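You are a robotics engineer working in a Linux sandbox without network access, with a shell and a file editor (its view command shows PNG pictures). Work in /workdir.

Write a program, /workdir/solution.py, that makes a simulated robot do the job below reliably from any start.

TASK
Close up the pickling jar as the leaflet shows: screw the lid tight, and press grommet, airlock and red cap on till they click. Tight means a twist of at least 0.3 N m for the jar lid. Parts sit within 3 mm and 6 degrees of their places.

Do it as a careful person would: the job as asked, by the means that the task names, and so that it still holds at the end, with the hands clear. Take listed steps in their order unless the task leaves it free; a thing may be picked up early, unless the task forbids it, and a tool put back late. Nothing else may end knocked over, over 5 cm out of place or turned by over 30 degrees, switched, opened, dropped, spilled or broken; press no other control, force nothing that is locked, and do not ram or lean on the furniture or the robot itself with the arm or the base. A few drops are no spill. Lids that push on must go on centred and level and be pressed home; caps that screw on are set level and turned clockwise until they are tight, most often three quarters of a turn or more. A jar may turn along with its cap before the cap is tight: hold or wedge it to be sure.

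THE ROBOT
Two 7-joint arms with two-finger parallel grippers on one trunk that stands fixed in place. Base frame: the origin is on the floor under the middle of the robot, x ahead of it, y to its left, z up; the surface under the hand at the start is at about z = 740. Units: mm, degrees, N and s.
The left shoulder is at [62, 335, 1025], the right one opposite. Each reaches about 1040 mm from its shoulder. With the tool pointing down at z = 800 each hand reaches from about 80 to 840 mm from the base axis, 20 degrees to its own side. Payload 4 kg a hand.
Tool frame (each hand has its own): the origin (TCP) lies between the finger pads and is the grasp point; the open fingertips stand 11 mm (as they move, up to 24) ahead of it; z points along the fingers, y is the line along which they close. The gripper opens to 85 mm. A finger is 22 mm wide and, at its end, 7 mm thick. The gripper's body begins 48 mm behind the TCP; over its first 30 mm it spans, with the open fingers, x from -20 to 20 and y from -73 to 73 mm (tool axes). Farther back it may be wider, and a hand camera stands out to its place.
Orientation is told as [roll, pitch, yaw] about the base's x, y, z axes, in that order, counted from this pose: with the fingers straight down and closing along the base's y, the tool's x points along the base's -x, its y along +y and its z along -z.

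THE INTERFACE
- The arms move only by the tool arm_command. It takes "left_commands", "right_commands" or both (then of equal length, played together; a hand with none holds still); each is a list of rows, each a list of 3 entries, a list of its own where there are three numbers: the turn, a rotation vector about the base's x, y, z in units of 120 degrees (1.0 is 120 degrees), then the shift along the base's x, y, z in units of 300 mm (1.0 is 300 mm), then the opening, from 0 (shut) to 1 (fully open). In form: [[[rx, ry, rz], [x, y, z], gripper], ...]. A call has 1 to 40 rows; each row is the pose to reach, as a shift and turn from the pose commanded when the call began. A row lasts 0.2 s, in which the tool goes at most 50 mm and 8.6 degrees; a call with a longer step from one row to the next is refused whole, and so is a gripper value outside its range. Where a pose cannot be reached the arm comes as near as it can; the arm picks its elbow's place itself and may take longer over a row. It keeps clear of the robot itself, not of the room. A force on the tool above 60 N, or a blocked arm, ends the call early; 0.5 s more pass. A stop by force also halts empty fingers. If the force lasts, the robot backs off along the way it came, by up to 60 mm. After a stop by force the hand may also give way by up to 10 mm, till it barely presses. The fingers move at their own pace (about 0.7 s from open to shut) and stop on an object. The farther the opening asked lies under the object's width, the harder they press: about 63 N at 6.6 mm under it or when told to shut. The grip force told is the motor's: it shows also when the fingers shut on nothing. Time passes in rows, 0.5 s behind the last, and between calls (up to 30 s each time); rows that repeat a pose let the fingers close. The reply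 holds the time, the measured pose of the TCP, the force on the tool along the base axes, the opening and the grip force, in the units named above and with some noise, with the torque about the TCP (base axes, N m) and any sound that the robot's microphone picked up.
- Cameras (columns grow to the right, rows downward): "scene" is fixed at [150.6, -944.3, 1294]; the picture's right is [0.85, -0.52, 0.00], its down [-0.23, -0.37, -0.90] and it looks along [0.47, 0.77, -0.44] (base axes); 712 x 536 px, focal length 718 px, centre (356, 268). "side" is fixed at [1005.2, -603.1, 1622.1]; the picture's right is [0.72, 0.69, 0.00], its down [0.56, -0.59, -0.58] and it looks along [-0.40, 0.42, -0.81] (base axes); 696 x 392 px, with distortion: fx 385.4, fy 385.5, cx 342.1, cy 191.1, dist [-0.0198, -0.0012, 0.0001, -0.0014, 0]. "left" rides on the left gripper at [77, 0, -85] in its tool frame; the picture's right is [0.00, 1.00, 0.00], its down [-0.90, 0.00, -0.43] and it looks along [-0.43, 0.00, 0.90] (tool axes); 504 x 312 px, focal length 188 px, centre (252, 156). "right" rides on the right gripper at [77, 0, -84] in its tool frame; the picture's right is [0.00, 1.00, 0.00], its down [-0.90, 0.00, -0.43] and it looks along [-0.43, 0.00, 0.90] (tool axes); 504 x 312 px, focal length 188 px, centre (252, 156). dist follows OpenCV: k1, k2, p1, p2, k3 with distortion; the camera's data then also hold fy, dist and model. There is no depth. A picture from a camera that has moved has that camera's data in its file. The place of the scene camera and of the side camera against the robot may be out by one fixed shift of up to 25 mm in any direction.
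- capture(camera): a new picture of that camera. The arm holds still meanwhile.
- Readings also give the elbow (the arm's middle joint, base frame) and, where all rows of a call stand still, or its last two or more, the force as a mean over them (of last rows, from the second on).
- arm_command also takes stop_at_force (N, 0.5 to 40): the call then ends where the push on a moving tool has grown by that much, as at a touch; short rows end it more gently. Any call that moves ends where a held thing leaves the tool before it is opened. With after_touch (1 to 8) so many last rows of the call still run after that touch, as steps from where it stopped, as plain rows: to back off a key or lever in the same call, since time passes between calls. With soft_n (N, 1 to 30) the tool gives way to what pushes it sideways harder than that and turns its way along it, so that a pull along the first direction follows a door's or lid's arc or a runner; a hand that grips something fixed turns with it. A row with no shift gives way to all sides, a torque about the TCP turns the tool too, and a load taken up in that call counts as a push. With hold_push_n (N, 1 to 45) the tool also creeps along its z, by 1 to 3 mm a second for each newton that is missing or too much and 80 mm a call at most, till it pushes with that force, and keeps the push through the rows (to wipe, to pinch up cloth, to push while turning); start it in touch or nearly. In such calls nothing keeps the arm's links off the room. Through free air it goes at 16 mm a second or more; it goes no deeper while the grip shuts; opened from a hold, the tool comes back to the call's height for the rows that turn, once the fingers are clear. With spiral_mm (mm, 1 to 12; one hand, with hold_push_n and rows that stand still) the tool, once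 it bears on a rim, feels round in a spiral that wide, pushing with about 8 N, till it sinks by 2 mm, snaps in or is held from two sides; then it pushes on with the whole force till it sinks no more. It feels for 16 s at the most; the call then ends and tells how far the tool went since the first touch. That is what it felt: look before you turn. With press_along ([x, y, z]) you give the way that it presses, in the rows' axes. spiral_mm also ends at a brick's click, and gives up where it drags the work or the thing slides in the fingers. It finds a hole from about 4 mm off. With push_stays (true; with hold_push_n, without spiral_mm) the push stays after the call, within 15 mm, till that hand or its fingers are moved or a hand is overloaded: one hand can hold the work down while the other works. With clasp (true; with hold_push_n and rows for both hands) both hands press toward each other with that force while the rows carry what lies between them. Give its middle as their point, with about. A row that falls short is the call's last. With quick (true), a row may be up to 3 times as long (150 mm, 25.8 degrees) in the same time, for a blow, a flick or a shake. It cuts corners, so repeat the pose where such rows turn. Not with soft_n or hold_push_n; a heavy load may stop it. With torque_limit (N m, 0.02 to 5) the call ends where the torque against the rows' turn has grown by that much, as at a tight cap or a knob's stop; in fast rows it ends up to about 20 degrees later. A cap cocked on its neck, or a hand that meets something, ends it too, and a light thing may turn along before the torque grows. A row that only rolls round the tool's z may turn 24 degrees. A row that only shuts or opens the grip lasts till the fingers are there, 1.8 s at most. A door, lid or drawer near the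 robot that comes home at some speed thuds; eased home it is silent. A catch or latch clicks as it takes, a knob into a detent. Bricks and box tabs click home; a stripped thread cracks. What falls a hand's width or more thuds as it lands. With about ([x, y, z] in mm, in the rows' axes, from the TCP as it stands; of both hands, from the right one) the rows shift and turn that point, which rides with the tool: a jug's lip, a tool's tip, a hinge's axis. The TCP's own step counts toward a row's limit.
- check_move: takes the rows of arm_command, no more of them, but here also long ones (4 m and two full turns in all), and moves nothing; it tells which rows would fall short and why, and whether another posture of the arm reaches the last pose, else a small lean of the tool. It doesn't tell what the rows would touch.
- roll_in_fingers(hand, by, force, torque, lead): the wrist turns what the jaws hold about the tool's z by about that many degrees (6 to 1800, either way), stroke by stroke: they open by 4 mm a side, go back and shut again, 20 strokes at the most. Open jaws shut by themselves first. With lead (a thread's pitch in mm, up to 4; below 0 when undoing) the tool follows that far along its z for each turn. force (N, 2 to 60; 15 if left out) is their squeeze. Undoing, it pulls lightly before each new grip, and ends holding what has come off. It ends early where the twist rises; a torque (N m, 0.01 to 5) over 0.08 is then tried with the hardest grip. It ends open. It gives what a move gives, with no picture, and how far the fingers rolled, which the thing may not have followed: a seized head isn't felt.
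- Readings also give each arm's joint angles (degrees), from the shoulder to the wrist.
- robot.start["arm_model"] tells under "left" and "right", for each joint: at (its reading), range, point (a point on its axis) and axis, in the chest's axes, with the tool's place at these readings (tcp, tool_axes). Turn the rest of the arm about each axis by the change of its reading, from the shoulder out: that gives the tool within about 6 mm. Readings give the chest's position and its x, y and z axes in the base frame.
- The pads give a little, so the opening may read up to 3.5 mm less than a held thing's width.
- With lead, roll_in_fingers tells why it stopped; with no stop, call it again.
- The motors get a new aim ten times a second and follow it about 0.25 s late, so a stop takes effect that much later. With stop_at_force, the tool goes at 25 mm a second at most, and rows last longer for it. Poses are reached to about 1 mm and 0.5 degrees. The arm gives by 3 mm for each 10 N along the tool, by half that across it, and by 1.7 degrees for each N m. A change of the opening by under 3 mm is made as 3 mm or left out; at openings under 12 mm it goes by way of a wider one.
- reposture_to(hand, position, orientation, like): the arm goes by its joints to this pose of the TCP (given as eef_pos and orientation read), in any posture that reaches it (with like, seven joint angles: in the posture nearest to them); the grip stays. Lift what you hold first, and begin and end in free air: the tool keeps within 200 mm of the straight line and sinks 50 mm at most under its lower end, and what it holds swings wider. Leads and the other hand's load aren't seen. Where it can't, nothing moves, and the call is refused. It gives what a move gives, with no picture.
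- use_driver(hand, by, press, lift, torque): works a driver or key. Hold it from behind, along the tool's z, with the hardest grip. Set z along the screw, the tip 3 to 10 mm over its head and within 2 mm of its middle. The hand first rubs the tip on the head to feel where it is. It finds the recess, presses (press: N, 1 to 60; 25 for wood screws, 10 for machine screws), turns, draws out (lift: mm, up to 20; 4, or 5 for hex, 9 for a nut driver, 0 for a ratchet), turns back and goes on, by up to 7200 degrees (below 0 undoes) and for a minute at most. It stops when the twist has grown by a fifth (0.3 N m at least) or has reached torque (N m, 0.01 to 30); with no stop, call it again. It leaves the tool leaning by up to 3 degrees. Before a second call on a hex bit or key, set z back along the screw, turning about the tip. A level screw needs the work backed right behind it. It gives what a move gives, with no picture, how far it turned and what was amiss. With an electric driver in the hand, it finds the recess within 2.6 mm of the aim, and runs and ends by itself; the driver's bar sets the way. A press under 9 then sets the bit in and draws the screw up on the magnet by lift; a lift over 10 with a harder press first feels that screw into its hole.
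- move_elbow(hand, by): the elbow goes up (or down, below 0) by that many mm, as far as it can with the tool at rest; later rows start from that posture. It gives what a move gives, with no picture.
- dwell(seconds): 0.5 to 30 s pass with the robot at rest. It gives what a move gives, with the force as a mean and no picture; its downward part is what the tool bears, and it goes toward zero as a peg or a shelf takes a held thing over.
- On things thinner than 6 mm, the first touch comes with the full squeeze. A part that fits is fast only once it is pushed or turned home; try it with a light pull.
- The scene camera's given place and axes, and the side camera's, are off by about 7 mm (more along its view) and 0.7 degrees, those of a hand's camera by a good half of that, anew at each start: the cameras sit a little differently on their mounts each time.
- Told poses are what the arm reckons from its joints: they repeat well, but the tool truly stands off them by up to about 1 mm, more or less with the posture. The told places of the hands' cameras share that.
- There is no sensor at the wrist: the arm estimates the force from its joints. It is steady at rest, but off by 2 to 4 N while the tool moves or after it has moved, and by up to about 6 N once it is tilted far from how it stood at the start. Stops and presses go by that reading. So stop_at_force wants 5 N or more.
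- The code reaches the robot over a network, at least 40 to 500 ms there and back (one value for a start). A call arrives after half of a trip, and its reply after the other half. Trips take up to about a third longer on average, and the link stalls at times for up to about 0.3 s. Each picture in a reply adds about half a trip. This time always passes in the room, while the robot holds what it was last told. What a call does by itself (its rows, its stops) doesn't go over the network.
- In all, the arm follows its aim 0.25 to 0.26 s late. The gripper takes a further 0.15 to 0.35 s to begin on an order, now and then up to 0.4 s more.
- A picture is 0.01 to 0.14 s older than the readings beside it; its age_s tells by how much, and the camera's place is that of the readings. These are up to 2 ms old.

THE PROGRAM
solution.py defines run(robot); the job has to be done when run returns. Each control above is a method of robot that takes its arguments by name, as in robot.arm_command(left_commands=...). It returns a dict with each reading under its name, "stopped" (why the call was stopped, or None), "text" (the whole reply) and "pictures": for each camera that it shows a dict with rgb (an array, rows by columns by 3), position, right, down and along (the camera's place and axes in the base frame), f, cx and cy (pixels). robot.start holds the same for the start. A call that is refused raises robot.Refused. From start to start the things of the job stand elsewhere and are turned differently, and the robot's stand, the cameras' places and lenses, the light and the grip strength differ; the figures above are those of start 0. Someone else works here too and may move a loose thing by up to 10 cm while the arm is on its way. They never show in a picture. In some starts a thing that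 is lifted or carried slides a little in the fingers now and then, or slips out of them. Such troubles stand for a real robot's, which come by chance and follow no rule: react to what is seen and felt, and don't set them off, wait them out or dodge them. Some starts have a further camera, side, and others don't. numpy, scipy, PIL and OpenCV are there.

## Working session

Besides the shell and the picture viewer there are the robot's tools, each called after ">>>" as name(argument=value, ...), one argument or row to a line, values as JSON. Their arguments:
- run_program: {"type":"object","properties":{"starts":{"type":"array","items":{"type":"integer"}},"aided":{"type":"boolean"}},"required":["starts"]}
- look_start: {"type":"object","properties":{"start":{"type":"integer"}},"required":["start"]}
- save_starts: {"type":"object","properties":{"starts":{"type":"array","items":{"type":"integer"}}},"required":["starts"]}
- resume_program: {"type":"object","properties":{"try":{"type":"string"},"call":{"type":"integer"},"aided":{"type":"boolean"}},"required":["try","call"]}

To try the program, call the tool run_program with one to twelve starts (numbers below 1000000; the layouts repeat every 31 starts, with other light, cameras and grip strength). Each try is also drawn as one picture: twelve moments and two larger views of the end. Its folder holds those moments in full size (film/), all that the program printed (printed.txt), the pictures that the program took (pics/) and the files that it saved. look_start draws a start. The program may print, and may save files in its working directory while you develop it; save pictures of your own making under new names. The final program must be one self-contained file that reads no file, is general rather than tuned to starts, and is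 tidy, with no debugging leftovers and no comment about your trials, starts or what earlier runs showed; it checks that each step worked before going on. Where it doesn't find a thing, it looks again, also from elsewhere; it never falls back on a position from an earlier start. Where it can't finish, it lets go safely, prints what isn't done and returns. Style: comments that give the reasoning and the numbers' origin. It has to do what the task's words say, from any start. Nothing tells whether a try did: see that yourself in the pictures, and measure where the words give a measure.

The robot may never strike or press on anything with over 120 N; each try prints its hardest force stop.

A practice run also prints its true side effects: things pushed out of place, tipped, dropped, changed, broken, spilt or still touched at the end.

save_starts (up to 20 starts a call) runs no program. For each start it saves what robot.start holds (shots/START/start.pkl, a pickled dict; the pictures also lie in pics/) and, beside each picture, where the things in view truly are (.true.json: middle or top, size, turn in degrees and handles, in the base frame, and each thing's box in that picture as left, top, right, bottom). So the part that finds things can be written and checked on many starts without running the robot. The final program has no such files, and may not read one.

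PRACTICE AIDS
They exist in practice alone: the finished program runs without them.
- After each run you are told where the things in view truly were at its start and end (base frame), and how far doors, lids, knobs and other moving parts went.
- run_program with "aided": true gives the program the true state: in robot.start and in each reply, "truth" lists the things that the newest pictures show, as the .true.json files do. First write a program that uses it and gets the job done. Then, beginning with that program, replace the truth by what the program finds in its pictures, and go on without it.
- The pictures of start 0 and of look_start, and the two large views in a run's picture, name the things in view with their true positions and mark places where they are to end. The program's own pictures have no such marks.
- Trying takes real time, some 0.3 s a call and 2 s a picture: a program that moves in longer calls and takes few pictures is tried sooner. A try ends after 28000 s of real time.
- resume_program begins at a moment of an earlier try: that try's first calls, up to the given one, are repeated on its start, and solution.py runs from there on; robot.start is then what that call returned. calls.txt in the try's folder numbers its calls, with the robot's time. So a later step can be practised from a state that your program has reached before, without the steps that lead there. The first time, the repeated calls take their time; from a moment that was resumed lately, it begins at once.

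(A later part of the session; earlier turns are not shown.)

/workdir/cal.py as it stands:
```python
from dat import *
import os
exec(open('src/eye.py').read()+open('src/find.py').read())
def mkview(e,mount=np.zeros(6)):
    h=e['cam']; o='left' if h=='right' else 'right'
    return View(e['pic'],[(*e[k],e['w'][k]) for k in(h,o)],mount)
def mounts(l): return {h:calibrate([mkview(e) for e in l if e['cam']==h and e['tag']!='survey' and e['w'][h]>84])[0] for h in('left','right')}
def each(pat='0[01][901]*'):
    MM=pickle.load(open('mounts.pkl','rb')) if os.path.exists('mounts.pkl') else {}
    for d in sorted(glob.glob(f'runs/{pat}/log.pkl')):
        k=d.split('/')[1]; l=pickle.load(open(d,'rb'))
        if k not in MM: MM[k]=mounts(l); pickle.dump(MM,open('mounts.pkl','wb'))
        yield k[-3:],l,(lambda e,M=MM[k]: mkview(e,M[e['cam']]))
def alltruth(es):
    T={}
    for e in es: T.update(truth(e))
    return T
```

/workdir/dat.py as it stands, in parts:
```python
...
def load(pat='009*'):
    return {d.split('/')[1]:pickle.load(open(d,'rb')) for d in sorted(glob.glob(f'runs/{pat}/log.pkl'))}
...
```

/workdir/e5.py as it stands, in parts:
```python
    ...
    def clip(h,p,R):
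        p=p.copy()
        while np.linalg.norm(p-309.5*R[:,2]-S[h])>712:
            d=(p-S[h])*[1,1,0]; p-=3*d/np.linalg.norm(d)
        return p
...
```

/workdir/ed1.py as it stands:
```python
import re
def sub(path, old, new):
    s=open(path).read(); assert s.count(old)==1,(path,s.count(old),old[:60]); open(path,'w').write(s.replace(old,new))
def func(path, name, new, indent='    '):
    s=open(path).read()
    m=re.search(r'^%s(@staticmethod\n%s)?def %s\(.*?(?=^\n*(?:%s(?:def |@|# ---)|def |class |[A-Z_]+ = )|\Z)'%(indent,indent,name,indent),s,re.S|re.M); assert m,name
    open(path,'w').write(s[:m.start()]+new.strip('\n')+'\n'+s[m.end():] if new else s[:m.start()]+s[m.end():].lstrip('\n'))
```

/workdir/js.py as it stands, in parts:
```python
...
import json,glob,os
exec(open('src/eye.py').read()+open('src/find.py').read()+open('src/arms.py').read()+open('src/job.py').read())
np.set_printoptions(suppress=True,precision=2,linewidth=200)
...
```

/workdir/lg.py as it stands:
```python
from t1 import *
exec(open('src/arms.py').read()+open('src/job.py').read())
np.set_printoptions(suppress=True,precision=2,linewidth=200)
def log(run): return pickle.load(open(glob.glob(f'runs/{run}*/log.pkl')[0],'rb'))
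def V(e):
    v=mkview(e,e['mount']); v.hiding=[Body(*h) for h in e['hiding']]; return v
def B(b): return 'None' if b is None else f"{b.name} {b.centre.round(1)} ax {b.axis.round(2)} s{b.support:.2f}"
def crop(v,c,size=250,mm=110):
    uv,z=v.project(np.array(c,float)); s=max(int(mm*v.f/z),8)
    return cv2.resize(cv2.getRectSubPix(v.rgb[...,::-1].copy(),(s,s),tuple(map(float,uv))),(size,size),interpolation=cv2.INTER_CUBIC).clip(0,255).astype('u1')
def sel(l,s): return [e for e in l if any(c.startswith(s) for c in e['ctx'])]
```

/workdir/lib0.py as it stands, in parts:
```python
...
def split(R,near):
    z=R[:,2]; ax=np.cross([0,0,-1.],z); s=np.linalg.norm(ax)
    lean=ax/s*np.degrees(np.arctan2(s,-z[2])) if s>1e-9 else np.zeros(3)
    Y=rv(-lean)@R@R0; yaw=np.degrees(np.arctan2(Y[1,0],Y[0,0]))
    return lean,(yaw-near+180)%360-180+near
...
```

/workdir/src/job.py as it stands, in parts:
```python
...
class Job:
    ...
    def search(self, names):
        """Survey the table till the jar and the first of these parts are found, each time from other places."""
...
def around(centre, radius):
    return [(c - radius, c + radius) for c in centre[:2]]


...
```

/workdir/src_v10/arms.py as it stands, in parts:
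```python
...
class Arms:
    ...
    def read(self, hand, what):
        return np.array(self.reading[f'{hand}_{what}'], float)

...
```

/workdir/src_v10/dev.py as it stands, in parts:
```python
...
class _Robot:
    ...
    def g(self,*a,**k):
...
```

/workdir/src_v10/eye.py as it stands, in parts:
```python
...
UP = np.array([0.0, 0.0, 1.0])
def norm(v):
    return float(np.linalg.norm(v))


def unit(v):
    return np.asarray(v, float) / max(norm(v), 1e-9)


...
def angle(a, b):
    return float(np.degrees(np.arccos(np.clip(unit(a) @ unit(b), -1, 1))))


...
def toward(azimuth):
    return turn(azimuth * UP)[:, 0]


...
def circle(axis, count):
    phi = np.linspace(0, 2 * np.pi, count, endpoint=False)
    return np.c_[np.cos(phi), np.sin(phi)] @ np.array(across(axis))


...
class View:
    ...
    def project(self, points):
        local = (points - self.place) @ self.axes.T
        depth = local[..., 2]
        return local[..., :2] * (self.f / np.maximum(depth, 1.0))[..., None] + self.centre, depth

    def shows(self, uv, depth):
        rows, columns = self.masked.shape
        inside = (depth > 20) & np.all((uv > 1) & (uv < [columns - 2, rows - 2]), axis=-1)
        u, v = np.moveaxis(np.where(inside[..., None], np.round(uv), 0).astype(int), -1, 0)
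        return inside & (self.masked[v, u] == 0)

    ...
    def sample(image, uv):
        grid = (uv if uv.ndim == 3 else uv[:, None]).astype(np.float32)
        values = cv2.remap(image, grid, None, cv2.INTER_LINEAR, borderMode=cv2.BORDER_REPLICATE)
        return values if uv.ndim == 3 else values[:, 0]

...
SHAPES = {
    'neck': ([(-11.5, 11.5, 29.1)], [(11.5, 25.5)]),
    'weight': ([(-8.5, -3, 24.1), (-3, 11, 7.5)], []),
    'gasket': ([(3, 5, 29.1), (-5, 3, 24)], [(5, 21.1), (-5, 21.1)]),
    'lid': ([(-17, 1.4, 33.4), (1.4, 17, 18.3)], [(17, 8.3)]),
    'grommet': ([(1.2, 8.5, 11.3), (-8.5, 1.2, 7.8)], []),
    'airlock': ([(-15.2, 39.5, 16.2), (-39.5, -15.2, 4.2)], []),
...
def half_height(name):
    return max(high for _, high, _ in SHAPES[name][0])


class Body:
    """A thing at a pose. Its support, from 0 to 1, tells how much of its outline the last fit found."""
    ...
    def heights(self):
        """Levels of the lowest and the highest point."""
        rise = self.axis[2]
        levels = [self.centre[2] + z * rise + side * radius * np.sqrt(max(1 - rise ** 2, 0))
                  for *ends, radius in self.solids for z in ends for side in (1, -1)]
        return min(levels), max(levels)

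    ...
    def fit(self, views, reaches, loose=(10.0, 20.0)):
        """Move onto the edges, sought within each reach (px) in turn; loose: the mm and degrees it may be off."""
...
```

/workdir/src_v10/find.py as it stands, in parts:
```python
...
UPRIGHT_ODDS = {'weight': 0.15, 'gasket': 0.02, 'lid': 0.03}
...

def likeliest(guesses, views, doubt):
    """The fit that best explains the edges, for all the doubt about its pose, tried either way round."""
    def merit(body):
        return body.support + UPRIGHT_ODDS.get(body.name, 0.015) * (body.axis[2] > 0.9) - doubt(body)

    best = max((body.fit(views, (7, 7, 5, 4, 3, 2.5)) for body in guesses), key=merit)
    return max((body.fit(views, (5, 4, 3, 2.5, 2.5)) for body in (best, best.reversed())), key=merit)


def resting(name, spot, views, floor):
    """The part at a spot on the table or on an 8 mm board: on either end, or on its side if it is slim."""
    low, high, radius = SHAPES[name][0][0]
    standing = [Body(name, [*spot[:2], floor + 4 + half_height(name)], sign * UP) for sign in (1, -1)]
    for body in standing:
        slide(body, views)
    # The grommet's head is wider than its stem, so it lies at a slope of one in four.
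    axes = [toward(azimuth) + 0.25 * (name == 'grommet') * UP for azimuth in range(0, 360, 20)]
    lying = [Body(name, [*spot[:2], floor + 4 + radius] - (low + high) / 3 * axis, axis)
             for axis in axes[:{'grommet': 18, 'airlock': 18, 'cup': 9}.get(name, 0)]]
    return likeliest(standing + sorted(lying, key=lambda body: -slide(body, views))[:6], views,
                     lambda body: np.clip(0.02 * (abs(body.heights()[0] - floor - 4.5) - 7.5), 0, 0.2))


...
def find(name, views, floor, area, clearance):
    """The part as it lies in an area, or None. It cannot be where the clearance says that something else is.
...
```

View /workdir/v/a.png

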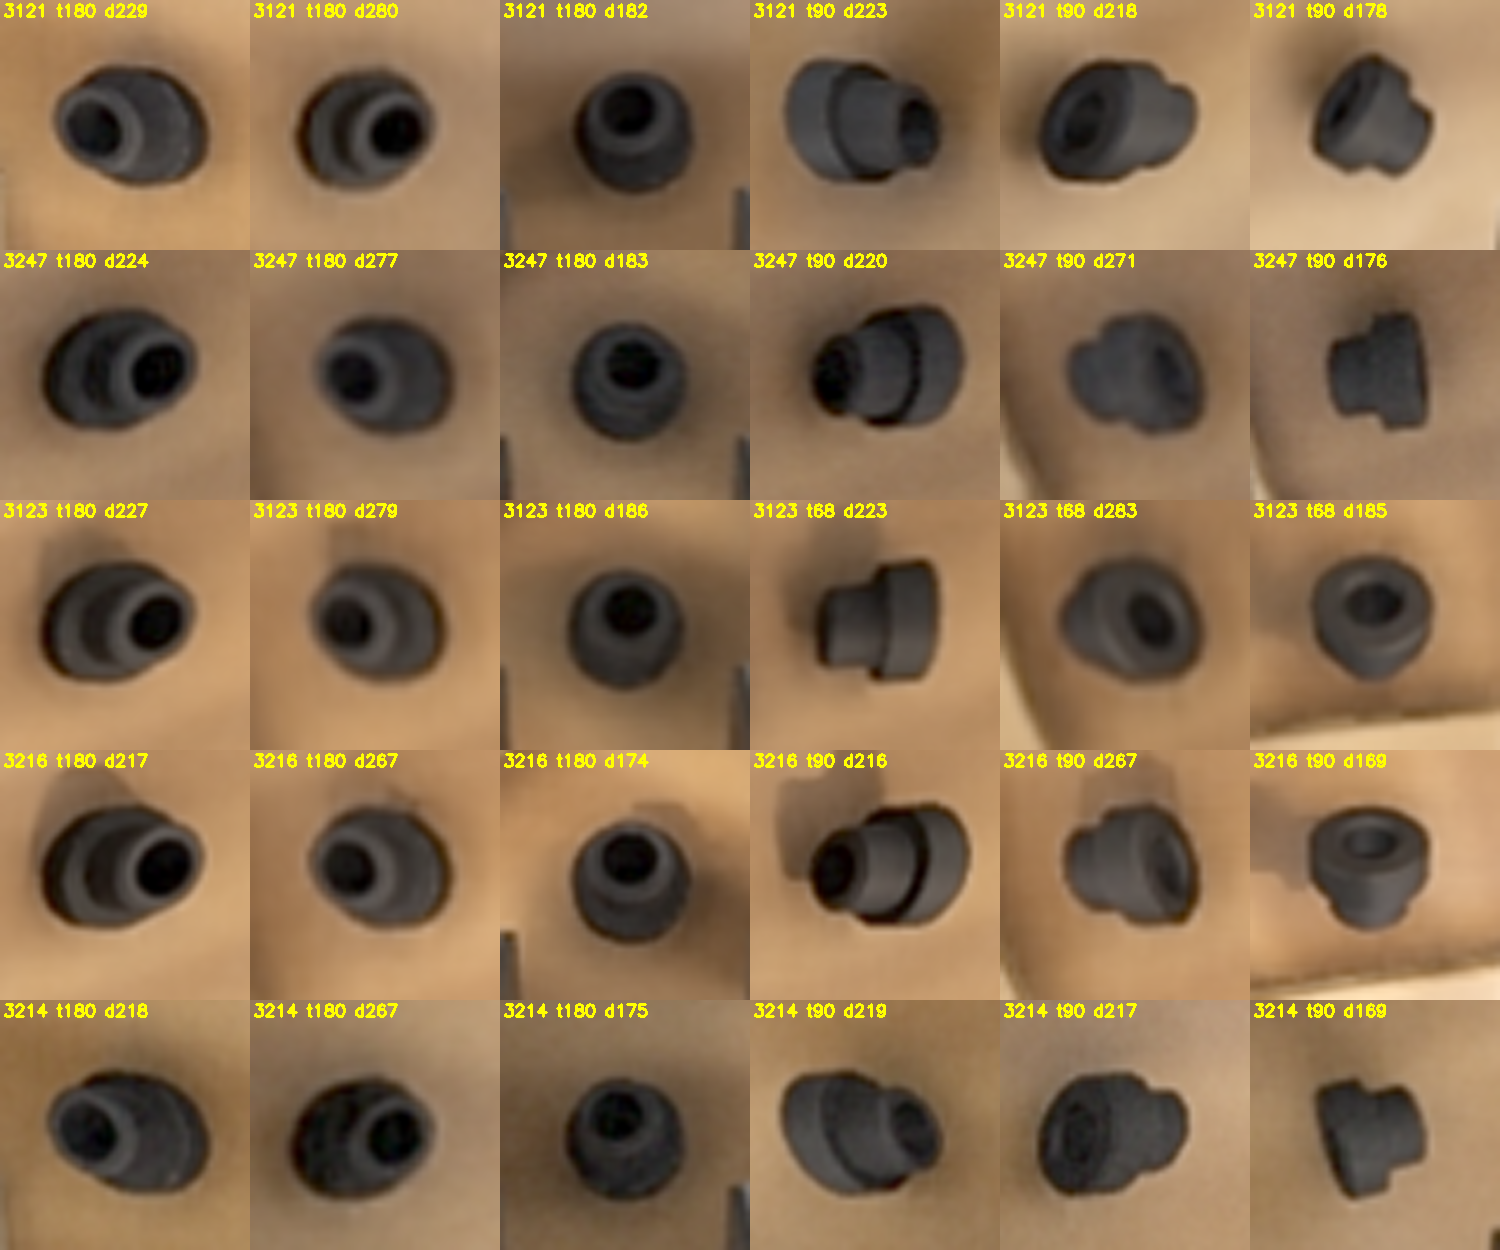

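```bash
cd /workdir; cat t1.py | head -30; nproc; cat > gd1.py <<'E'
# dataset of grommet locate/take view groups from the dev logs
from lg import *
import os
out=[]
for d in sorted(glob.glob('runs/0*/log.pkl')):
    run=d.split('/')[1]
    if int(run[:3])<19: continue
    try: l=pickle.load(open(d,'rb'))
    except Exception: continue
    grp=[]
    for e in l:
        c=[c for c in e['ctx'] if c.startswith(('locate grommet','take grommet'))]
        if not c: 
            grp=[]; continue
        grp.append(e)
        if c[0].startswith('take'):
            if len(grp)>=3: out.append((run,grp[-3:]))
            grp=[]
pickle.dump(out,open('grom.pkl','wb')); print(len(out))
from collections import Counter
print(Counter(r[:3] for r,_ in out), sum(g[0]['truth'] is not None for _,g in out))
E
time python gd1.py
```

```text
from cal import *
NM={'weight':'glass weight','gasket':'jar gasket','lid':'jar lid','grommet':'grommet','airlock':'airlock','cup':'float cup','cap':'airlock cap','neck':'pickling jar'}
def draw(v,b,size=180,hiding=(),zoom=None):
    uv,z=v.project(b.centre); s=zoom or (max(max(2*r for _,_,r in b.solids),max(h for _,h,_ in b.solids)*2)*1.15+18)*v.f/z
    s=max(8,min(int(s),400)); k=size/s
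    im=cv2.resize(cv2.getRectSubPix(v.rgb[...,::-1].copy(),(s,s),tuple(map(float,uv))),(size,size),interpolation=cv2.INTER_CUBIC).clip(0,255).astype('u1')
    e=b.edges(v,2.5)
    if e:
        for p,o,m in zip(v.project(e[0])[0],e[2],e[3]):
            q=(p-uv)*k+size/2-.5; cv2.circle(im,tuple((q*16).astype(int)),12,(0,255,0) if abs(o)<.8 and m>.3 else (255,0,255),-1,cv2.LINE_AA,4)
    return im
def axes_for(tilt):
    if tilt<40: return [UP]
    if tilt>140: return [-UP]
    return [(np.cos(a),np.sin(a),0) for a in np.radians(np.arange(0,360,30))]
if __name__=='__main__':
  import time
  D=load(); ims=[]
  for k,l in list(D.items())[:8]:
    for n,N in NM.items():
        es=[e for e in l if e['tag'].endswith(N)] if n!='neck' else [l[1],l[-1]]
        t=truth(es[-1])[N]; c=np.array(t['centre'])
        if n=='neck': c[2]=842.5
        vs=[mkview(e) for e in es]; t0=time.time()
        b=max((Body(n,c,a).fit(vs) for a in axes_for(t['tilt'])),key=lambda b:b.support)
        print(k[-3:],n,np.round(b.centre-c,1),round(angle(b.axis,UP),1),t['tilt'],round(b.support,2),round(time.time()-t0,2)) if k[-1] in '45' else 0
        ims+=[draw(v,b,120) for v in vs]
  grid(ims,16)
2
67
Counter({'037': 26, '030': 11, '021': 10, '022': 10, '019': 8, '035': 2}) 26
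real	0m1.957s
user	0m0.700s
sys	0m0.929s
```

```bash
cd /workdir; cat > gd2.py <<'E'
from lg import *
import sys
G=pickle.load(open('grom.pkl','rb'))
TT={21:180,23:180,30:74}
def cls(t): return 'U' if t<45 else 'D' if t>135 else 'L'
def true(run,g):
    if g[0]['truth']:
        t=[t for t in g[0]['truth'] if t['name']=='grommet'][0]; return t['tilt'],np.array(t['centre'])
    b=[h for h in g[2]['hiding'] if h[0]=='grommet'][0]
    return TT.get(int(run.split('start')[1])%31,0),b[1]
def hyps(views,c):
    out={}
    for k,axes in (('U',[UP]),('D',[-UP]),('L',[toward(a)+s*UP for a in range(0,360,30) for s in (0.2,)])):
        gs=[Body('grommet',c,a) for a in axes]
        fs=[b.fit(views,(7,7,5,4,3,2.5)).fit(views,(5,4,3,2.5,2.5)) for b in gs]
        for b in fs:
            kk=cls(angle(b.axis,UP))
            if kk not in out or b.support>out[kk].support: out[kk]=b
    return out
if __name__=='__main__':
  if len(sys.argv)>1: SHAPES['grommet']=eval(sys.argv[1])
  for run,g in G:
    if run[:3] not in ('037','030'): continue
    tt,c=true(run,g); vs=[V(e) for e in g]
    s=f'{run} true {tt:3d} '
    for views in (vs[:2],vs):
        h=hyps(views,c); k=cls(tt); best=max(h,key=lambda k:h[k].support)
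        other=max([h[x].support for x in h if x!=k],default=0)
        s+=f" | {h[k].support if k in h else 0:.2f} t{angle(h[k].axis,UP) if k in h else -1:4.0f} margin {(h[k].support if k in h else 0)-other:+.2f}"
    print(s)
E
time python gd2.py
```

```text
030_start156748 true   0  | 0.66 t   1 margin +0.17 | 0.68 t   1 margin +0.16
030_start203116 true   0  | 0.58 t   9 margin +0.15 | 0.62 t   6 margin +0.11
030_start458392 true   0  | 0.58 t   5 margin +0.14 | 0.62 t   1 margin +0.09
030_start469673 true 180  | 0.64 t 174 margin +0.07 | 0.69 t 176 margin +0.06
030_start502594 true   0  | 0.64 t   1 margin +0.23 | 0.66 t   0 margin +0.12
030_start594308 true   0  | 0.69 t   3 margin +0.13 | 0.72 t   3 margin +0.11
030_start599809 true 180  | 0.66 t 174 margin +0.10 | 0.68 t 179 margin +0.08
030_start719113 true   0  | 0.60 t   7 margin +0.14 | 0.59 t   3 margin +0.12
030_start746638 true   0  | 0.78 t   3 margin +0.15 | 0.76 t   1 margin +0.15
030_start880101 true   0  | 0.65 t   1 margin +0.12 | 0.67 t   2 margin +0.11
030_start901085 true   0  | 0.71 t   2 margin +0.17 | 0.72 t   3 margin +0.15
037_start3121 true 180  | 0.66 t 173 margin +0.04 | 0.56 t 176 margin -0.00
037_start3121 true  90  | 0.59 t  90 margin +0.01 | 0.58 t  92 margin +0.13
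037_start3123 true 180  | 0.61 t 173 margin +0.01 | 0.62 t 174 margin +0.03
037_start3123 true  68  | 0.58 t  46 margin +0.19 | 0.62 t  45 margin +0.09
037_start3152 true 180  | 0.57 t 171 margin +0.03 | 0.55 t 171 margin -0.01
037_start3152 true  90  | 0.54 t  88 margin -0.02 | 0.56 t  91 margin +0.10
037_start3154 true 180  | 0.59 t 172 margin +0.00 | 0.57 t 176 margin +0.00
037_start3154 true  90  | 0.52 t  85 margin -0.01 | 0.50 t  92 margin +0.08
037_start3154 true  90  | 0.52 t  89 margin +0.03 | 0.50 t  90 margin +0.03
037_start3183 true 180  | 0.68 t 173 margin +0.11 | 0.64 t 177 margin +0.09
037_start3183 true  90  | 0.50 t  87 margin -0.03 | 0.54 t  93 margin +0.13
037_start3185 true 180  | 0.53 t 170 margin +0.02 | 0.45 t 170 margin -0.02
037_start3185 true  68  | 0.41 t  65 margin -0.03 | 0.35 t  63 margin -0.06
037_start3214 true 180  | 0.57 t 172 margin +0.07 | 0.59 t 176 margin +0.03
037_start3214 true  90  | 0.60 t  90 margin -0.01 | 0.62 t  91 margin +0.17
037_start3214 true  90  | 0.62 t  89 margin +0.01 | 0.63 t  91 margin +0.17
037_start3214 true  90  | 0.56 t  87 margin -0.05 | 0.57 t  90 margin +0.10
037_start3216 true 180  | 0.66 t 174 margin +0.11 | 0.64 t 179 margin +0.10
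037_start3216 true  90  | 0.57 t  90 margin +0.02 | 0.59 t  89 margin +0.05
037_start3245 true 180  | 0.57 t 172 margin +0.07 | 0.53 t 178 margin +0.04
037_start3245 true  90  | 0.54 t  85 margin -0.02 | 0.56 t  92 margin +0.14
037_start3245 true  68  | 0.51 t  65 margin +0.04 | 0.54 t  64 margin +0.01
037_start3247 true 180  | 0.58 t 172 margin +0.05 | 0.61 t 174 margin +0.02
037_start3247 true  90  | 0.51 t  93 margin +0.02 | 0.54 t  92 margin +0.12
037_start3247 true  90  | 0.49 t  95 margin +0.00 | 0.53 t  93 margin +0.10
037_start3247 true  90  | 0.51 t  84 margin -0.07 | 0.52 t  90 margin +0.04
real	0m34.088s
user	0m34.156s
sys	0m0.120s
```

```bash
cd /workdir; cat > gd3.py <<'E'
# refine the grommet's shape on views with known tilt
from gd2 import *
data=[]
for run,g in G:
    if run[:3] not in ('037','030'): continue
    tt,c=true(run,g); vs=[V(e) for e in g]
    if tt in (0,180): b=Body('grommet',c,UP if tt==0 else -UP).fit(vs,(5,4,3,2.5),loose=(3,.01))
    else: b=max((Body('grommet',c,toward(a)*np.sin(np.radians(tt))+UP*np.cos(np.radians(tt))).fit(vs,(5,4,3,2.5),loose=(3,3)) for a in range(0,360,20)),key=lambda b:b.support)
    data.append((tt,vs,b))
def shape(p):
    top,zh,rh,zm,r1,r2,bot=p
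    return ([(zh,top,rh),(zm,zh,r1),(bot,zm,r2)],[])
def score(sh,verbose=False):
    SHAPES['grommet']=sh
    r=[Body('grommet',b.centre,b.axis).fit(vs,(2.5,2.5,2.5),loose=(3,1)).support for tt,vs,b in data]
    if verbose: print({t:round(np.mean([x for x,d in zip(r,data) if d[0]==t]),3) for t in (0,68,90,180)})
    return np.mean(r)
old=SHAPES['grommet']; print(score(old,True))
p=np.array([8.5,1.2,11.3,-4,8.2,7.2,-8.5]); best=score(shape(p),True)
for step in (.6,.3,.3):
    for i in range(7):
        for sg in (1,-1):
            while True:
                q=p.copy(); q[i]+=sg*step*(3 if i==3 else 1); s=score(shape(q))
                if s>best+2e-4: p,best=q,s
                else: break
    print(p,best,flush=True)
score(shape(p),True)
# two cylinders only
p=np.array([8.5,1.2,11.3,7.6,-8.5]); f=lambda p:([(p[1],p[0],p[2]),(p[4],p[1],p[3])],[]); best=score(f(p))
for step in (.5,.25):
    for i in range(5):
        for sg in (1,-1):
            while True:
                q=p.copy(); q[i]+=sg*step; s=score(f(q))
                if s>best+2e-4: p,best=q,s
                else: break
    print(p,best,flush=True)
score(f(p),True)
E
time python gd3.py
```

```text
{0: np.float64(0.669), 68: np.float64(0.478), 90: np.float64(0.547), 180: np.float64(0.591)}
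0.5853901680791581
{0: np.float64(0.703), 68: np.float64(0.517), 90: np.float64(0.587), 180: np.float64(0.63)}
[ 7.3  0.6 11.3 -5.8  7.6  7.2 -8.5] 0.65801113892203
[ 7.3  0.6 11.3 -6.7  7.9  7.2 -8.5] 0.6593796435517799
[ 7.3  0.6 11.3 -6.7  7.9  7.2 -8.5] 0.6593796435517799
{0: np.float64(0.726), 68: np.float64(0.525), 90: np.float64(0.656), 180: np.float64(0.646)}
[ 7.   0.2 11.3  7.6 -8.5] 0.6571644351316537
[ 7.   0.2 11.3  7.6 -8.5] 0.6571644351316537
{0: np.float64(0.721), 68: np.float64(0.522), 90: np.float64(0.651), 180: np.float64(0.649)}
real	0m47.915s
user	0m47.541s
sys	0m0.536s
```

```bash
cd /workdir; cat > gd4.py <<'E'
from gd2 import *
SHAPES['grommet']=([(1,7.8,11.3),(-7.8,1,7.6)],[])
def bore(body,views,ri=3.0,ro=(9.0,6.3)):
    ev=[]
    for view in views:
        sign=np.sign((view.place-body.centre)@body.axis)
        face=body.centre+sign*8.2*body.axis
        facing=sign*unit(view.place-face)@body.axis
        rings=np.multiply.outer([0,ri/2,ri,ro[0] if sign>0 else ro[1]],circle(body.axis,16))
        uv,depth=view.project(face+rings)
        if facing>0.3 and view.shows(uv,depth).mean()>.9:
            t=view.sample(view.tone,uv)[...,2]
            ev.append(np.median(t[-1])-t[:3].mean())
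        else: ev.append(np.nan)
    return np.array(ev)
if __name__=='__main__':
  R=[]
  for run,g in G:
    tt,c=true(run,g); vs=[V(e) for e in g]
    if run[:3]=='035': continue
    s=f'{run[:17]:17s} true {tt:3d} '
    for views in (vs[:2],vs):
        h=hyps(views,c); k=cls(tt); o=max((x for x in h if x!=k),key=lambda x:h[x].support)
        if k not in h: s+=' | none'; continue
        s+=f" | {h[k].support:.2f} t{angle(h[k].axis,UP):4.0f} {h[k].support-h[o].support:+.2f} {o}{angle(h[o].axis,UP):4.0f}"
    print(s,bore(h[k],vs).round(1) if k in h else '',bore(h[o],vs).round(1))
E
time python gd4.py
```

```text
Traceback (most recent call last):
  File "/workdir/gd4.py", line 19, in <module>
    tt,c=true(run,g); vs=[V(e) for e in g]
         ~~~~^^^^^^^
  File "/workdir/gd2.py", line 9, in true
    b=[h for h in g[2]['hiding'] if h[0]=='grommet'][0]
      ~~~~~~~~~~~~~~~~~~~~~~~~~~~~~~~~~~~~~~~~~~~~~~^^^
IndexError: list index out of range

real	0m0.499s
user	0m0.563s
sys	0m0.124s
```

```bash
cd /workdir; sed -i "s/b=\[h for h in g\[2\]\['hiding'\] if h\[0\]=='grommet'\]\[0\]/b=[h for e in g[::-1] for h in e['hiding'] if h[0]=='grommet'][0]/" gd2.py; time python gd4.py
```

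```text
Traceback (most recent call last):
  File "/workdir/gd4.py", line 19, in <module>
    tt,c=true(run,g); vs=[V(e) for e in g]
         ~~~~^^^^^^^
  File "/workdir/gd2.py", line 9, in true
    b=[h for e in g[::-1] for h in e['hiding'] if h[0]=='grommet'][0]
      ~~~~~~~~~~~~~~~~~~~~~~~~~~~~~~~~~~~~~~~~~~~~~~~~~~~~~~~~~~~~^^^
IndexError: list index out of range

real	0m0.553s
user	0m0.629s
sys	0m0.112s
```

```bash
cd /workdir; python - <<'E'
from ed1 import *
sub('gd2.py',"""    b=[h for e in g[::-1] for h in e['hiding'] if h[0]=='grommet'][0]
    return TT.get(int(run.split('start')[1])%31,0),b[1]""","""    import re
    ls=[l for l in open(f'runs/{run}/dbg.txt') if 'located' in l and 'grommet [' in l]
    t=float(g[1]['tag'].split()[-1][:-1]); l=min(ls,key=lambda l:abs(float(l.split('s')[0])-t))
    return TT.get(int(run.split('start')[1])%31,0),np.array(eval(re.search(r'grommet (\\[.*?\\])',l).group(1)))""")
E
time python gd4.py
```

```text
019_start265695   true   0  | 0.68 t   1 +0.22 D 178 | 0.67 t   2 +0.18 L 131 [1.  1.1 1.1] [ 0.   0.1 -0.4]
019_start35651    true   0  | 0.73 t   1 +0.25 D 166 | 0.70 t   1 +0.17 L 135 [1.3 1.  0.8] [ 0.   0.  -0.1]
019_start544608   true   0  | 0.78 t   1 +0.27 D 164 | 0.76 t   0 +0.21 L 133 [1.1 1.1 1.4] [ 0.1  0.1 -0.6]
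019_start638965   true   0  | 0.79 t   2 +0.26 L  67 | 0.78 t   3 +0.22 D 169 [1.4 1.1 1.3] [0.2 0.8 1.3]
019_start707547   true   0  | 0.74 t   5 +0.13 D 174 | 0.70 t   2 +0.14 D 167 [1.1 1.  1.3] [0.9 0.1 0.8]
019_start757783   true   0  | 0.71 t   1 +0.26 D 165 | 0.69 t   2 +0.18 D 172 [1.4 1.3 1.5] [0.3 0.3 1.4]
019_start759713   true   0  | 0.69 t   2 +0.22 D 166 | 0.70 t   1 +0.14 D 174 [1.3 1.4 1.6] [0.3 0.3 1.5]
019_start860999   true   0  | 0.80 t   1 +0.28 L  69 | 0.77 t   1 +0.21 D 174 [1.5 1.1 1.3] [0.6 0.1 1.3]
021_start271958   true   0  | 0.65 t   2 +0.16 D 158 | 0.67 t   2 +0.17 D 167 [1.3 1.2 1.3] [0.4 0.1 1.3]
021_start43616    true  74  | 0.67 t  70 +0.16 D 174 | 0.63 t  70 +0.12 U  37 [nan 0.9 0.9] [0.1 0.5 0.6]
021_start498904   true 180  | 0.72 t 179 +0.12 U   5 | 0.69 t 178 +0.05 U   4 [0.8 1.2 1.1] [-0.   0.4  0.9]
021_start589073   true   0  | 0.65 t   9 +0.10 D 154 | 0.69 t   4 +0.10 D 137 [1.2 1.1 1.2] [ 0.1 -0.4 -0.7]
021_start601934   true   0  | 0.72 t   1 +0.11 D 165 | 0.60 t   3 +0.05 D 156 [1.1 1.1 1.1] [0.4 0.6 0.7]
021_start6662     true   0  | 0.76 t   1 +0.26 D 169 | 0.76 t   0 +0.16 D 173 [1.1 1.2 1.5] [0.2 0.3 1.4]
021_start679495   true   0  | 0.67 t   1 +0.21 L  71 | 0.68 t   3 +0.17 D 175 [1.  1.2 1.4] [0.5 0.2 1.2]
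021_start812085   true   0  | 0.73 t   1 +0.26 L  86 | 0.74 t   1 +0.19 D 176 [1.3 1.3 1.2] [0.4 0.5 1.2]
021_start841141   true   0  | 0.71 t   1 +0.20 D 178 | 0.70 t   2 +0.15 D 175 [1.4 1.2 1.3] [0.4 0.3 1.4]
021_start88060    true   0  | 0.62 t   3 +0.15 D 151 | 0.65 t   0 +0.16 L  49 [1.3 1.2 1.6] [nan 0.7 1. ]
022_start159443   true   0  | 0.76 t   1 +0.29 L  68 | 0.76 t   1 +0.22 D 173 [1.4 1.1 1.7] [0.7 0.1 1.6]
022_start335149   true   0  | 0.69 t   5 +0.22 L  92 | 0.70 t   0 +0.18 D 177 [1.3 1.3 1.7] [0.4 0.2 1.5]
022_start377660   true   0  | 0.79 t   0 +0.27 D 163 | 0.76 t   0 +0.22 L 131 [1.3 1.3 1.4] [ 0.1  0.  -0.4]
022_start407259   true   0  | 0.69 t   1 +0.24 L  71 | 0.65 t   1 +0.13 L 134 [1.3 1.1 0.9] [-0.1  0.  -0.3]
022_start550546   true   0  | 0.77 t   0 +0.27 L  70 | 0.77 t   0 +0.19 L 135 [1.4 1.3 1.6] [ 0.  -0.  -0.7]
022_start55256    true   0  | 0.69 t   1 +0.20 L  83 | 0.67 t   0 +0.19 D 170 [1.1 1.  1.4] [0.2 0.6 0.9]
022_start667412   true   0  | 0.75 t   1 +0.27 D 163 | 0.74 t   0 +0.22 L 131 [1.1 1.2 1.7] [-0.   0.1 -0.8]
022_start780479   true 180  | 0.79 t 179 +0.15 U   5 | 0.78 t 178 +0.10 U  31 [1.5 1.1 1.3] [-0.2  0.5  0.2]
022_start79778    true   0  | 0.70 t   3 +0.19 D 162 | 0.66 t   1 +0.12 D 158 [1.4 0.7 1.3] [1.2 0.2 0.8]
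022_start840457   true   0  | 0.59 t   7 +0.09 D 158 | 0.62 t   5 +0.08 D 176 [1.1 1.1 1. ] [0.4 0.3 0.6]
030_start156748   true   0  | 0.76 t   2 +0.27 D 168 | 0.74 t   1 +0.18 L 135 [1.6 1.  1.1] [-0.   0.  -0.1]
030_start203116   true   0  | 0.63 t   1 +0.18 D 166 | 0.66 t   2 +0.14 D 174 [1.2 1.2 1.5] [0.2 0.5 1.2]
030_start458392   true   0  | 0.66 t   8 +0.20 D 163 | 0.68 t   1 +0.14 D 171 [1.2 1.2 1.4] [0.3 0.2 1.4]
030_start469673   true 180  | 0.70 t 179 +0.09 U  27 | 0.73 t 178 +0.07 U   6 [1.4 1.  1.2] [-0.1  0.5  0.8]
030_start502594   true   0  | 0.74 t   1 +0.28 D 174 | 0.72 t   1 +0.20 D 135 [1.3 1.1 1.1] [ 0.1  0.1 -0.1]
030_start594308   true   0  | 0.76 t   0 +0.16 D 167 | 0.76 t   1 +0.13 D 171 [1.3 1.3 1.2] [0.7 0.2 1. ]
030_start599809   true 180  | 0.76 t 179 +0.14 U   7 | 0.75 t 179 +0.10 U  29 [0.8 1.2 1.4] [-0.3  0.1  0.5]
030_start719113   true   0  | 0.70 t   1 +0.21 D 165 | 0.66 t   4 +0.16 D 161 [1.1 1.3 1.5] [0.7 0.1 1.3]
030_start746638   true   0  | 0.83 t   1 +0.19 D 166 | 0.78 t   1 +0.16 D 168 [1.5 1.3 1.3] [1.1 0.2 1.1]
030_start880101   true   0  | 0.76 t   1 +0.25 D 172 | 0.75 t   2 +0.20 D 171 [1.1 1.2 1.5] [0.2 0.2 1.4]
030_start901085   true   0  | 0.79 t   1 +0.28 D 172 | 0.78 t   2 +0.19 D 176 [1.2 1.  1.6] [0.5 0.  1.4]
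037_start3121     true 180  | 0.76 t 179 +0.10 U   7 | 0.62 t 174 +0.02 U  20 [1.  1.4 0.5] [-0.2  1.3  0.6]
037_start3121     true  90  | 0.73 t  90 +0.13 U  15 | 0.68 t  90 +0.21 U  12 [0.5 0.3 0.4] [ 0.3 -0.2 -0.4]
037_start3123     true 180  | 0.71 t 180 +0.07 U   7 | 0.67 t 177 +0.06 U   2 [1.4 1.2 1. ] [0.2 0.4 0.7]
037_start3123     true  68  | 0.64 t  70 +0.01 U  43 | 0.67 t  70 +0.01 U  42 [nan 0.6 0.6] [nan 0.6 0.5]
037_start3152     true 180  | 0.64 t 178 +0.05 U  30 | 0.60 t 177 +0.02 U  11 [1.  1.  0.9] [0.4 0.3 0.3]
037_start3152     true  90  | 0.63 t  89 +0.04 D 159 | 0.64 t  90 +0.12 D 157 [0.8 0.4 0.3] [ 0.4  0.2 -0.2]
037_start3154     true 180  | 0.69 t 178 +0.08 U   6 | 0.64 t 178 +0.04 U   6 [1.2 1.2 0.8] [-0.1  0.6  0.4]
037_start3154     true  90  | 0.68 t  90 +0.11 U  21 | 0.64 t  91 +0.17 U  15 [0.7 0.  0.4] [ 0.4 -0.3 -0.2]
037_start3154     true  90  | 0.69 t  90 +0.14 D 150 | 0.60 t  90 +0.08 D 155 [0.3 0.3 0.1] [0.1 0.2 0.2]
037_start3183     true 180  | 0.77 t 179 +0.16 U  11 | 0.71 t 179 +0.11 U   5 [1.1 1.4 0.8] [0.  0.4 0.5]
037_start3183     true  90  | 0.66 t  90 +0.09 U  14 | 0.65 t  90 +0.20 U  10 [0.6 0.4 nan] [ 0.3  0.1 -0.2]
037_start3185     true 180  | 0.64 t 177 +0.10 U  11 | 0.50 t 171 +0.00 U  14 [1.3 1.1 0.8] [0.8 0.  0.6]
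037_start3185     true  68  | 0.48 t  69 -0.02 U  39 | 0.41 t  70 -0.03 U  37 [nan 0.6 0.6] [nan 0.4 0.6]
037_start3214     true 180  | 0.65 t 177 +0.11 U  34 | 0.66 t 178 +0.09 U   8 [1.  0.9 0.7] [0.  0.5 0.2]
037_start3214     true  90  | 0.76 t  90 +0.13 U  13 | 0.74 t  88 +0.28 U   6 [0.3 0.1 nan] [ 0.2 -0.2 -0.1]
037_start3214     true  90  | 0.78 t  90 +0.16 U  10 | 0.74 t  88 +0.27 U   6 [0.4 0.1 nan] [-0.2  0.3 -0.1]
037_start3214     true  90  | 0.73 t  89 +0.11 U  21 | 0.73 t  87 +0.23 U  22 [0.  0.6 nan] [-0.2  0.2  0.1]
037_start3216     true 180  | 0.74 t 179 +0.15 U  10 | 0.69 t 178 +0.11 U  33 [1.5 1.2 1.2] [-0.1  0.2  0.4]
037_start3216     true  90  | 0.70 t  90 +0.14 U  10 | 0.71 t  90 +0.15 D 160 [0.5 0.2 0. ] [0.6 0.  0.1]
037_start3245     true 180  | 0.68 t 179 +0.15 U  32 | 0.61 t 177 +0.07 U   6 [1.  0.8 0.5] [-0.1  0.3  0.3]
037_start3245     true  90  | 0.73 t  90 +0.15 U  12 | 0.72 t  90 +0.25 U   8 [0.2 0.1 0.5] [ 0.3 -0.1 -0.3]
037_start3245     true  68  | 0.58 t  70 +0.06 U  32 | 0.60 t  70 +0.04 U  32 [nan 0.7 0.7] [-0.1  0.6  0.5]
037_start3247     true 180  | 0.66 t 178 +0.05 U  31 | 0.66 t 177 +0.07 U   4 [1.3 0.9 0.9] [0.3 0.2 0.7]
037_start3247     true  90  | 0.60 t  91 +0.05 U  15 | 0.63 t  88 +0.19 U  10 [0.5 0.5 nan] [ 0.1 -0.1  0.1]
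037_start3247     true  90  | 0.57 t  90 +0.02 U  16 | 0.61 t  88 +0.16 U   6 [0.5 0.5 nan] [ 0.4 -0.1  0. ]
037_start3247     true  90  | 0.62 t  89 +0.03 U  19 | 0.63 t  88 +0.13 U  16 [0.5 0.4 0.4] [ 0.6 -0.1 -0.2]
real	1m16.468s
user	1m16.457s
sys	0m0.144s
```

```bash
cd /workdir; cat > ed44.py <<'E'
from ed1 import *
sub('src/eye.py',"'grommet': ([(1.2, 8.5, 11.3), (-8.5, 1.2, 7.8)], []),","'grommet': ([(1, 7.8, 11.3), (-7.8, 1, 7.6)], []),")
F='src/find.py'
sub(F,'''def likeliest(guesses, views, doubt):
    """The fit that best explains the edges, for all the doubt about its pose, tried either way round."""
    def merit(body):
        return body.support + UPRIGHT_ODDS.get(body.name, 0.015) * (body.axis[2] > 0.9) - doubt(body)
''','''def bore_shade(grommet, view):
    """How much darker, in logarithms, the bore of the grommet's nearer end is than the rubber round it: up to 1.5."""
    sign = np.sign((view.place - grommet.centre) @ grommet.axis)
    face = grommet.centre + sign * half_height('grommet') * grommet.axis
    uv, depth = view.project(face + np.multiply.outer([0, 1.5, 3, 9 if sign > 0 else 6.3], circle(grommet.axis, 16)))
    if sign * unit(view.place - face) @ grommet.axis < 0.3 or not view.shows(uv, depth).all():
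        return 0.0
    *bore, rubber = view.sample(view.tone, uv)[..., 2]
    return np.median(rubber) - np.mean(bore)


def likeliest(guesses, views, doubt):
    """The fit that best explains the edges, for all the doubt about its pose, tried either way round.

    The grommet's outline is nearly a ball's, so its bore is heeded too.
    """
    def merit(body):
        bore = np.mean([bore_shade(body, view) for view in views]) if body.name == 'grommet' else 0
        return body.support + 0.1 * bore + UPRIGHT_ODDS.get(body.name, 0.015) * (body.axis[2] > 0.9) - doubt(body)
''')
sub(F,'''    """The part at a spot on the table or on an 8 mm board: on either end, or on its side if it is slim."""
    low, high, radius''','''    """The part at a spot on the table or on an 8 mm board: on either end, or on its side if it is slim.

    On its side the grommet stands on its head's rim like a wheel, or sinks by 21 degrees onto its stem.
    """
    def doubt(body):
        tipped = np.abs(angle(body.axis, UP) - np.array([0, 69, 90, 180])).min() * (name == 'grommet')
        afloat = abs(body.heights()[0] - floor - 4.5)
        return np.clip(0.02 * (afloat - 7.5), 0, 0.2) + np.clip(0.004 * (tipped - 5), 0, 0.1)

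    low, high, radius''')
sub(F,'''    # The grommet's head is wider than its stem, so it lies at a slope of one in four.
    axes = [toward(azimuth) + 0.25 * (name''','''    axes = [toward(azimuth) + 0.2 * (name''')
sub(F,'''[:6], views,
                     lambda body: np.clip(0.02 * (abs(body.heights()[0] - floor - 4.5) - 7.5), 0, 0.2))''','''[:6], views, doubt)''')
E
python ed44.py; cat > gd5.py <<'E'
from gd2 import *
exec(open('src/eye.py').read()+open('src/find.py').read())
import lg; lg.Body=Body
bad=0
for run,g in G:
    if run[:3]=='035': continue
    tt,c=true(run,g); vs=[V(e) for e in g]; s=f'{run[:17]:17s} true {tt:3d} '; show=tt!=0
    for views in (vs[:2],vs,vs[:1],vs[1:2]):
        b=find('grommet',views,740,around(c+[5,-4,0],40),lambda p:np.full(p.shape[:-1],50.))
        if b is None: s+=' | None'; show=True; continue
        t=angle(b.axis,UP); ok=abs(t-tt)<10; show|=not ok and len(views)>1
        s+=f" | {b.support:.2f} t{t:4.0f}{' ' if ok else '!'} e{norm(b.centre-c):.1f}"
    if show: print(s)
E
time python gd5.py
```

```text
021_start43616    true  74  | 0.65 t  71  e0.4 | 0.63 t  70  e0.8 | 0.66 t  71  e0.9 | 0.73 t  72  e3.0
021_start498904   true 180  | 0.72 t 179  e0.2 | 0.69 t 178  e0.4 | 0.73 t 179  e0.7 | 0.73 t 178  e1.3
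022_start780479   true 180  | 0.79 t 179  e0.2 | 0.78 t 178  e0.2 | 0.79 t 179  e0.2 | 0.81 t 179  e2.8
030_start469673   true 180  | 0.71 t 179  e0.2 | 0.73 t 178  e0.2 | 0.75 t 179  e1.0 | 0.74 t 179  e0.6
030_start599809   true 180  | 0.76 t 179  e0.2 | 0.75 t 179  e0.2 | 0.76 t 179  e0.3 | 0.77 t 178  e0.3
037_start3121     true 180  | 0.76 t 179  e0.7 | 0.62 t 174  e1.0 | 0.80 t 179  e1.0 | 0.77 t 177  e2.1
037_start3121     true  90  | 0.73 t  90  e0.4 | 0.68 t  90  e0.3 | 0.73 t  91  e0.1 | 0.74 t  88  e2.5
037_start3123     true 180  | 0.71 t 180  e0.7 | 0.67 t 177  e0.5 | 0.73 t 178  e1.6 | 0.74 t 176  e2.4
037_start3123     true  68  | 0.64 t  70  e0.6 | 0.67 t  70  e0.6 | 0.63 t  71  e3.1 | 0.73 t  68  e3.0
037_start3152     true 180  | 0.64 t 179  e1.0 | 0.60 t 177  e1.0 | 0.77 t 178  e1.3 | 0.71 t 176  e2.0
037_start3152     true  90  | 0.63 t  89  e0.9 | 0.64 t  90  e0.8 | 0.61 t  18! e3.4 | 0.78 t  88  e1.6
037_start3154     true 180  | 0.69 t 178  e0.8 | 0.64 t 177  e0.7 | 0.71 t 178  e2.5 | 0.74 t 178  e3.7
037_start3154     true  90  | 0.68 t  90  e0.6 | 0.64 t  91  e0.5 | 0.69 t  91  e4.1 | 0.73 t  88  e3.2
037_start3154     true  90  | 0.69 t  90  e1.6 | 0.60 t  90  e1.2 | 0.74 t  88  e2.7 | 0.67 t  90  e3.8
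037_start3183     true 180  | 0.77 t 179  e0.5 | 0.71 t 179  e0.5 | 0.80 t 178  e1.3 | 0.78 t 178  e1.2
037_start3183     true  90  | 0.66 t  90  e1.0 | 0.65 t  90  e1.1 | 0.71 t  90  e2.4 | 0.74 t  87  e4.8
037_start3185     true 180  | 0.64 t 177  e1.3 | 0.50 t 172  e1.0 | 0.68 t 178  e2.9 | 0.75 t 176  e4.0
037_start3185     true  68  | 0.48 t  69  e1.8 | 0.41 t  70  e1.7 | 0.51 t  71  e4.8 | 0.69 t  67  e4.9
037_start3214     true 180  | 0.65 t 177  e1.8 | 0.66 t 178  e1.7 | 0.76 t 179  e1.6 | 0.76 t 180  e3.1
037_start3214     true  90  | 0.76 t  90  e1.8 | 0.74 t  88  e1.7 | 0.77 t  90  e1.7 | 0.81 t  88  e3.1
037_start3214     true  90  | 0.78 t  89  e1.8 | 0.74 t  88  e1.7 | 0.79 t  88  e2.5 | 0.78 t  90  e1.8
037_start3214     true  90  | 0.73 t  89  e1.5 | 0.73 t  87  e1.6 | 0.80 t  88  e3.0 | 0.78 t  89  e1.4
037_start3216     true 180  | 0.74 t 179  e1.3 | 0.69 t 178  e1.3 | 0.73 t 180  e1.3 | 0.76 t 179  e1.4
037_start3216     true  90  | 0.70 t  90  e1.4 | 0.71 t  90  e1.3 | 0.68 t  91  e2.2 | 0.72 t  88  e2.4
037_start3245     true 180  | 0.69 t 179  e1.6 | 0.60 t 177  e1.5 | 0.71 t 178  e1.7 | 0.69 t 178  e2.3
037_start3245     true  90  | 0.73 t  90  e0.8 | 0.72 t  90  e0.6 | 0.73 t  90  e2.6 | 0.77 t  88  e3.6
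037_start3245     true  68  | 0.58 t  70  e0.8 | 0.60 t  70  e0.6 | 0.50 t  70  e0.6 | 0.69 t  68  e1.6
037_start3247     true 180  | 0.66 t 178  e0.7 | 0.66 t 177  e1.0 | 0.76 t 178  e1.1 | 0.75 t 177  e1.8
037_start3247     true  90  | 0.60 t  91  e1.4 | 0.63 t  88  e0.8 | 0.71 t  91  e2.6 | 0.76 t  88  e3.4
037_start3247     true  90  | 0.57 t  90  e0.9 | 0.61 t  88  e0.3 | 0.71 t  91  e2.9 | 0.75 t  89  e1.8
037_start3247     true  90  | 0.62 t  89  e1.5 | 0.63 t  88  e0.6 | 0.74 t  91  e2.4 | 0.74 t  89  e3.2
real	1m5.866s
user	1m5.825s
sys	0m0.204s
```

```bash
cd /workdir; grep -h -A12 'grasp.* w 23' runs/0{19,22,30}_*/dbg.txt | grep 'take True' | awk '{print $6,$8}' | tr '\n' ';'; echo; grep -h -E 'set_in grommet' runs/0{19,21,22,30}_*/dbg.txt | awk '{print $6}' | tr '\n' ' '; echo; for r in 022_start43616 019_start668545; do grep -E 'refit.*grommet|set_in grommet|inspect.*grommet|pressed|grasp.* w 23' runs/$r/dbg.txt | cut -c1-150; done
```

```text
19.6 2.1;19.7 2.7;19.6 2.6;19.6 2.0;20.4 17.9;19.7 2.3;19.6 2.8;19.9 1.4;18.5 4.1;19.5 1.9;19.7 2.2;17.7 4.3;20.1 2.6;19.7 3.4;19.5 3.2;19.6 2.2;18.7 3.5;19.6 2.9;19.5 2.4;19.6 2.9;18.4 5.3;19.4 2.0;20.7 6.0;19.6 2.3;20.0 2.2;19.5 2.3;19.7 2.3;18.9 4.8;20.9 5.7;20.0 3.0;19.6 2.7;20.4 4.9;18.4 4.5;19.2 2.8;18.1 4.8;19.6 1.3;
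1.9 2.7 2.6 2.2 1.3 2.4 1.2 2.3 1.8 -0.1 2.2 2.0 1.8 0.7 2.0 2.5 2.4 2.0 1.6 2.4 2.4 1.4 1.7 2.5 2.0 1.8 1.8 1.6 2.4 1.4 1.8 1.6 2.1 2.7 1.8 5.9 1.5 0.3 1.6 2.6 0.6 2.0 2.0 2.4 2.5 
315s #144 grasp right cost 41.9 slant 70 lean 15 twist 169 open 37 w 23
372s #168 grasp right cost 15.5 slant 70 lean 15 twist 169 open 37 w 23
400s #178 refit 2 grommet [658.7,-173.6,909.8] tilt 1.4 sup 0.72 tool [-12.9,-0.0,20.7] 68.3
404s #181 refit 2 grommet [699.7,-149.5,894.5] tilt 1.3 sup 0.64 tool [-13.1,0.0,20.9] 66.8
412s #185 set_in grommet gap 1.6 F [-0.5,-2.1,3.1]
416s #189 inspect True grommet [699.4,-150.2,876.1] tilt 0.9 sup 0.82 off [-0.1,-0.1,0.5]
437s #199 pressed 1 of 1
522s #237 pressed 2 of 2
733s #339 pressed 3 of 3
426s #201 grasp right cost 48.1 slant 70 lean 15 twist 171 open 37 w 23
478s #223 grasp left cost 9.6 slant 60 lean 17 twist -123 open 37 w 23
503s #232 refit 2 grommet [663.7,-122.9,908.3] tilt 0.3 sup 0.68 tool [-12.2,-0.0,24.6] 60.0
506s #235 refit 2 grommet [699.7,-149.8,893.7] tilt 2.1 sup 0.61 tool [-12.4,-0.0,24.5] 62.0
513s #239 set_in grommet gap 1.3 F [-0.6,0.2,1.8]
517s #243 inspect True grommet [700.6,-150.0,875.8] tilt 1.7 sup 0.70 off [0.2,0.1,0.7]
560s #258 pressed 1 of 1
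641s #296 pressed 2 of 2
```

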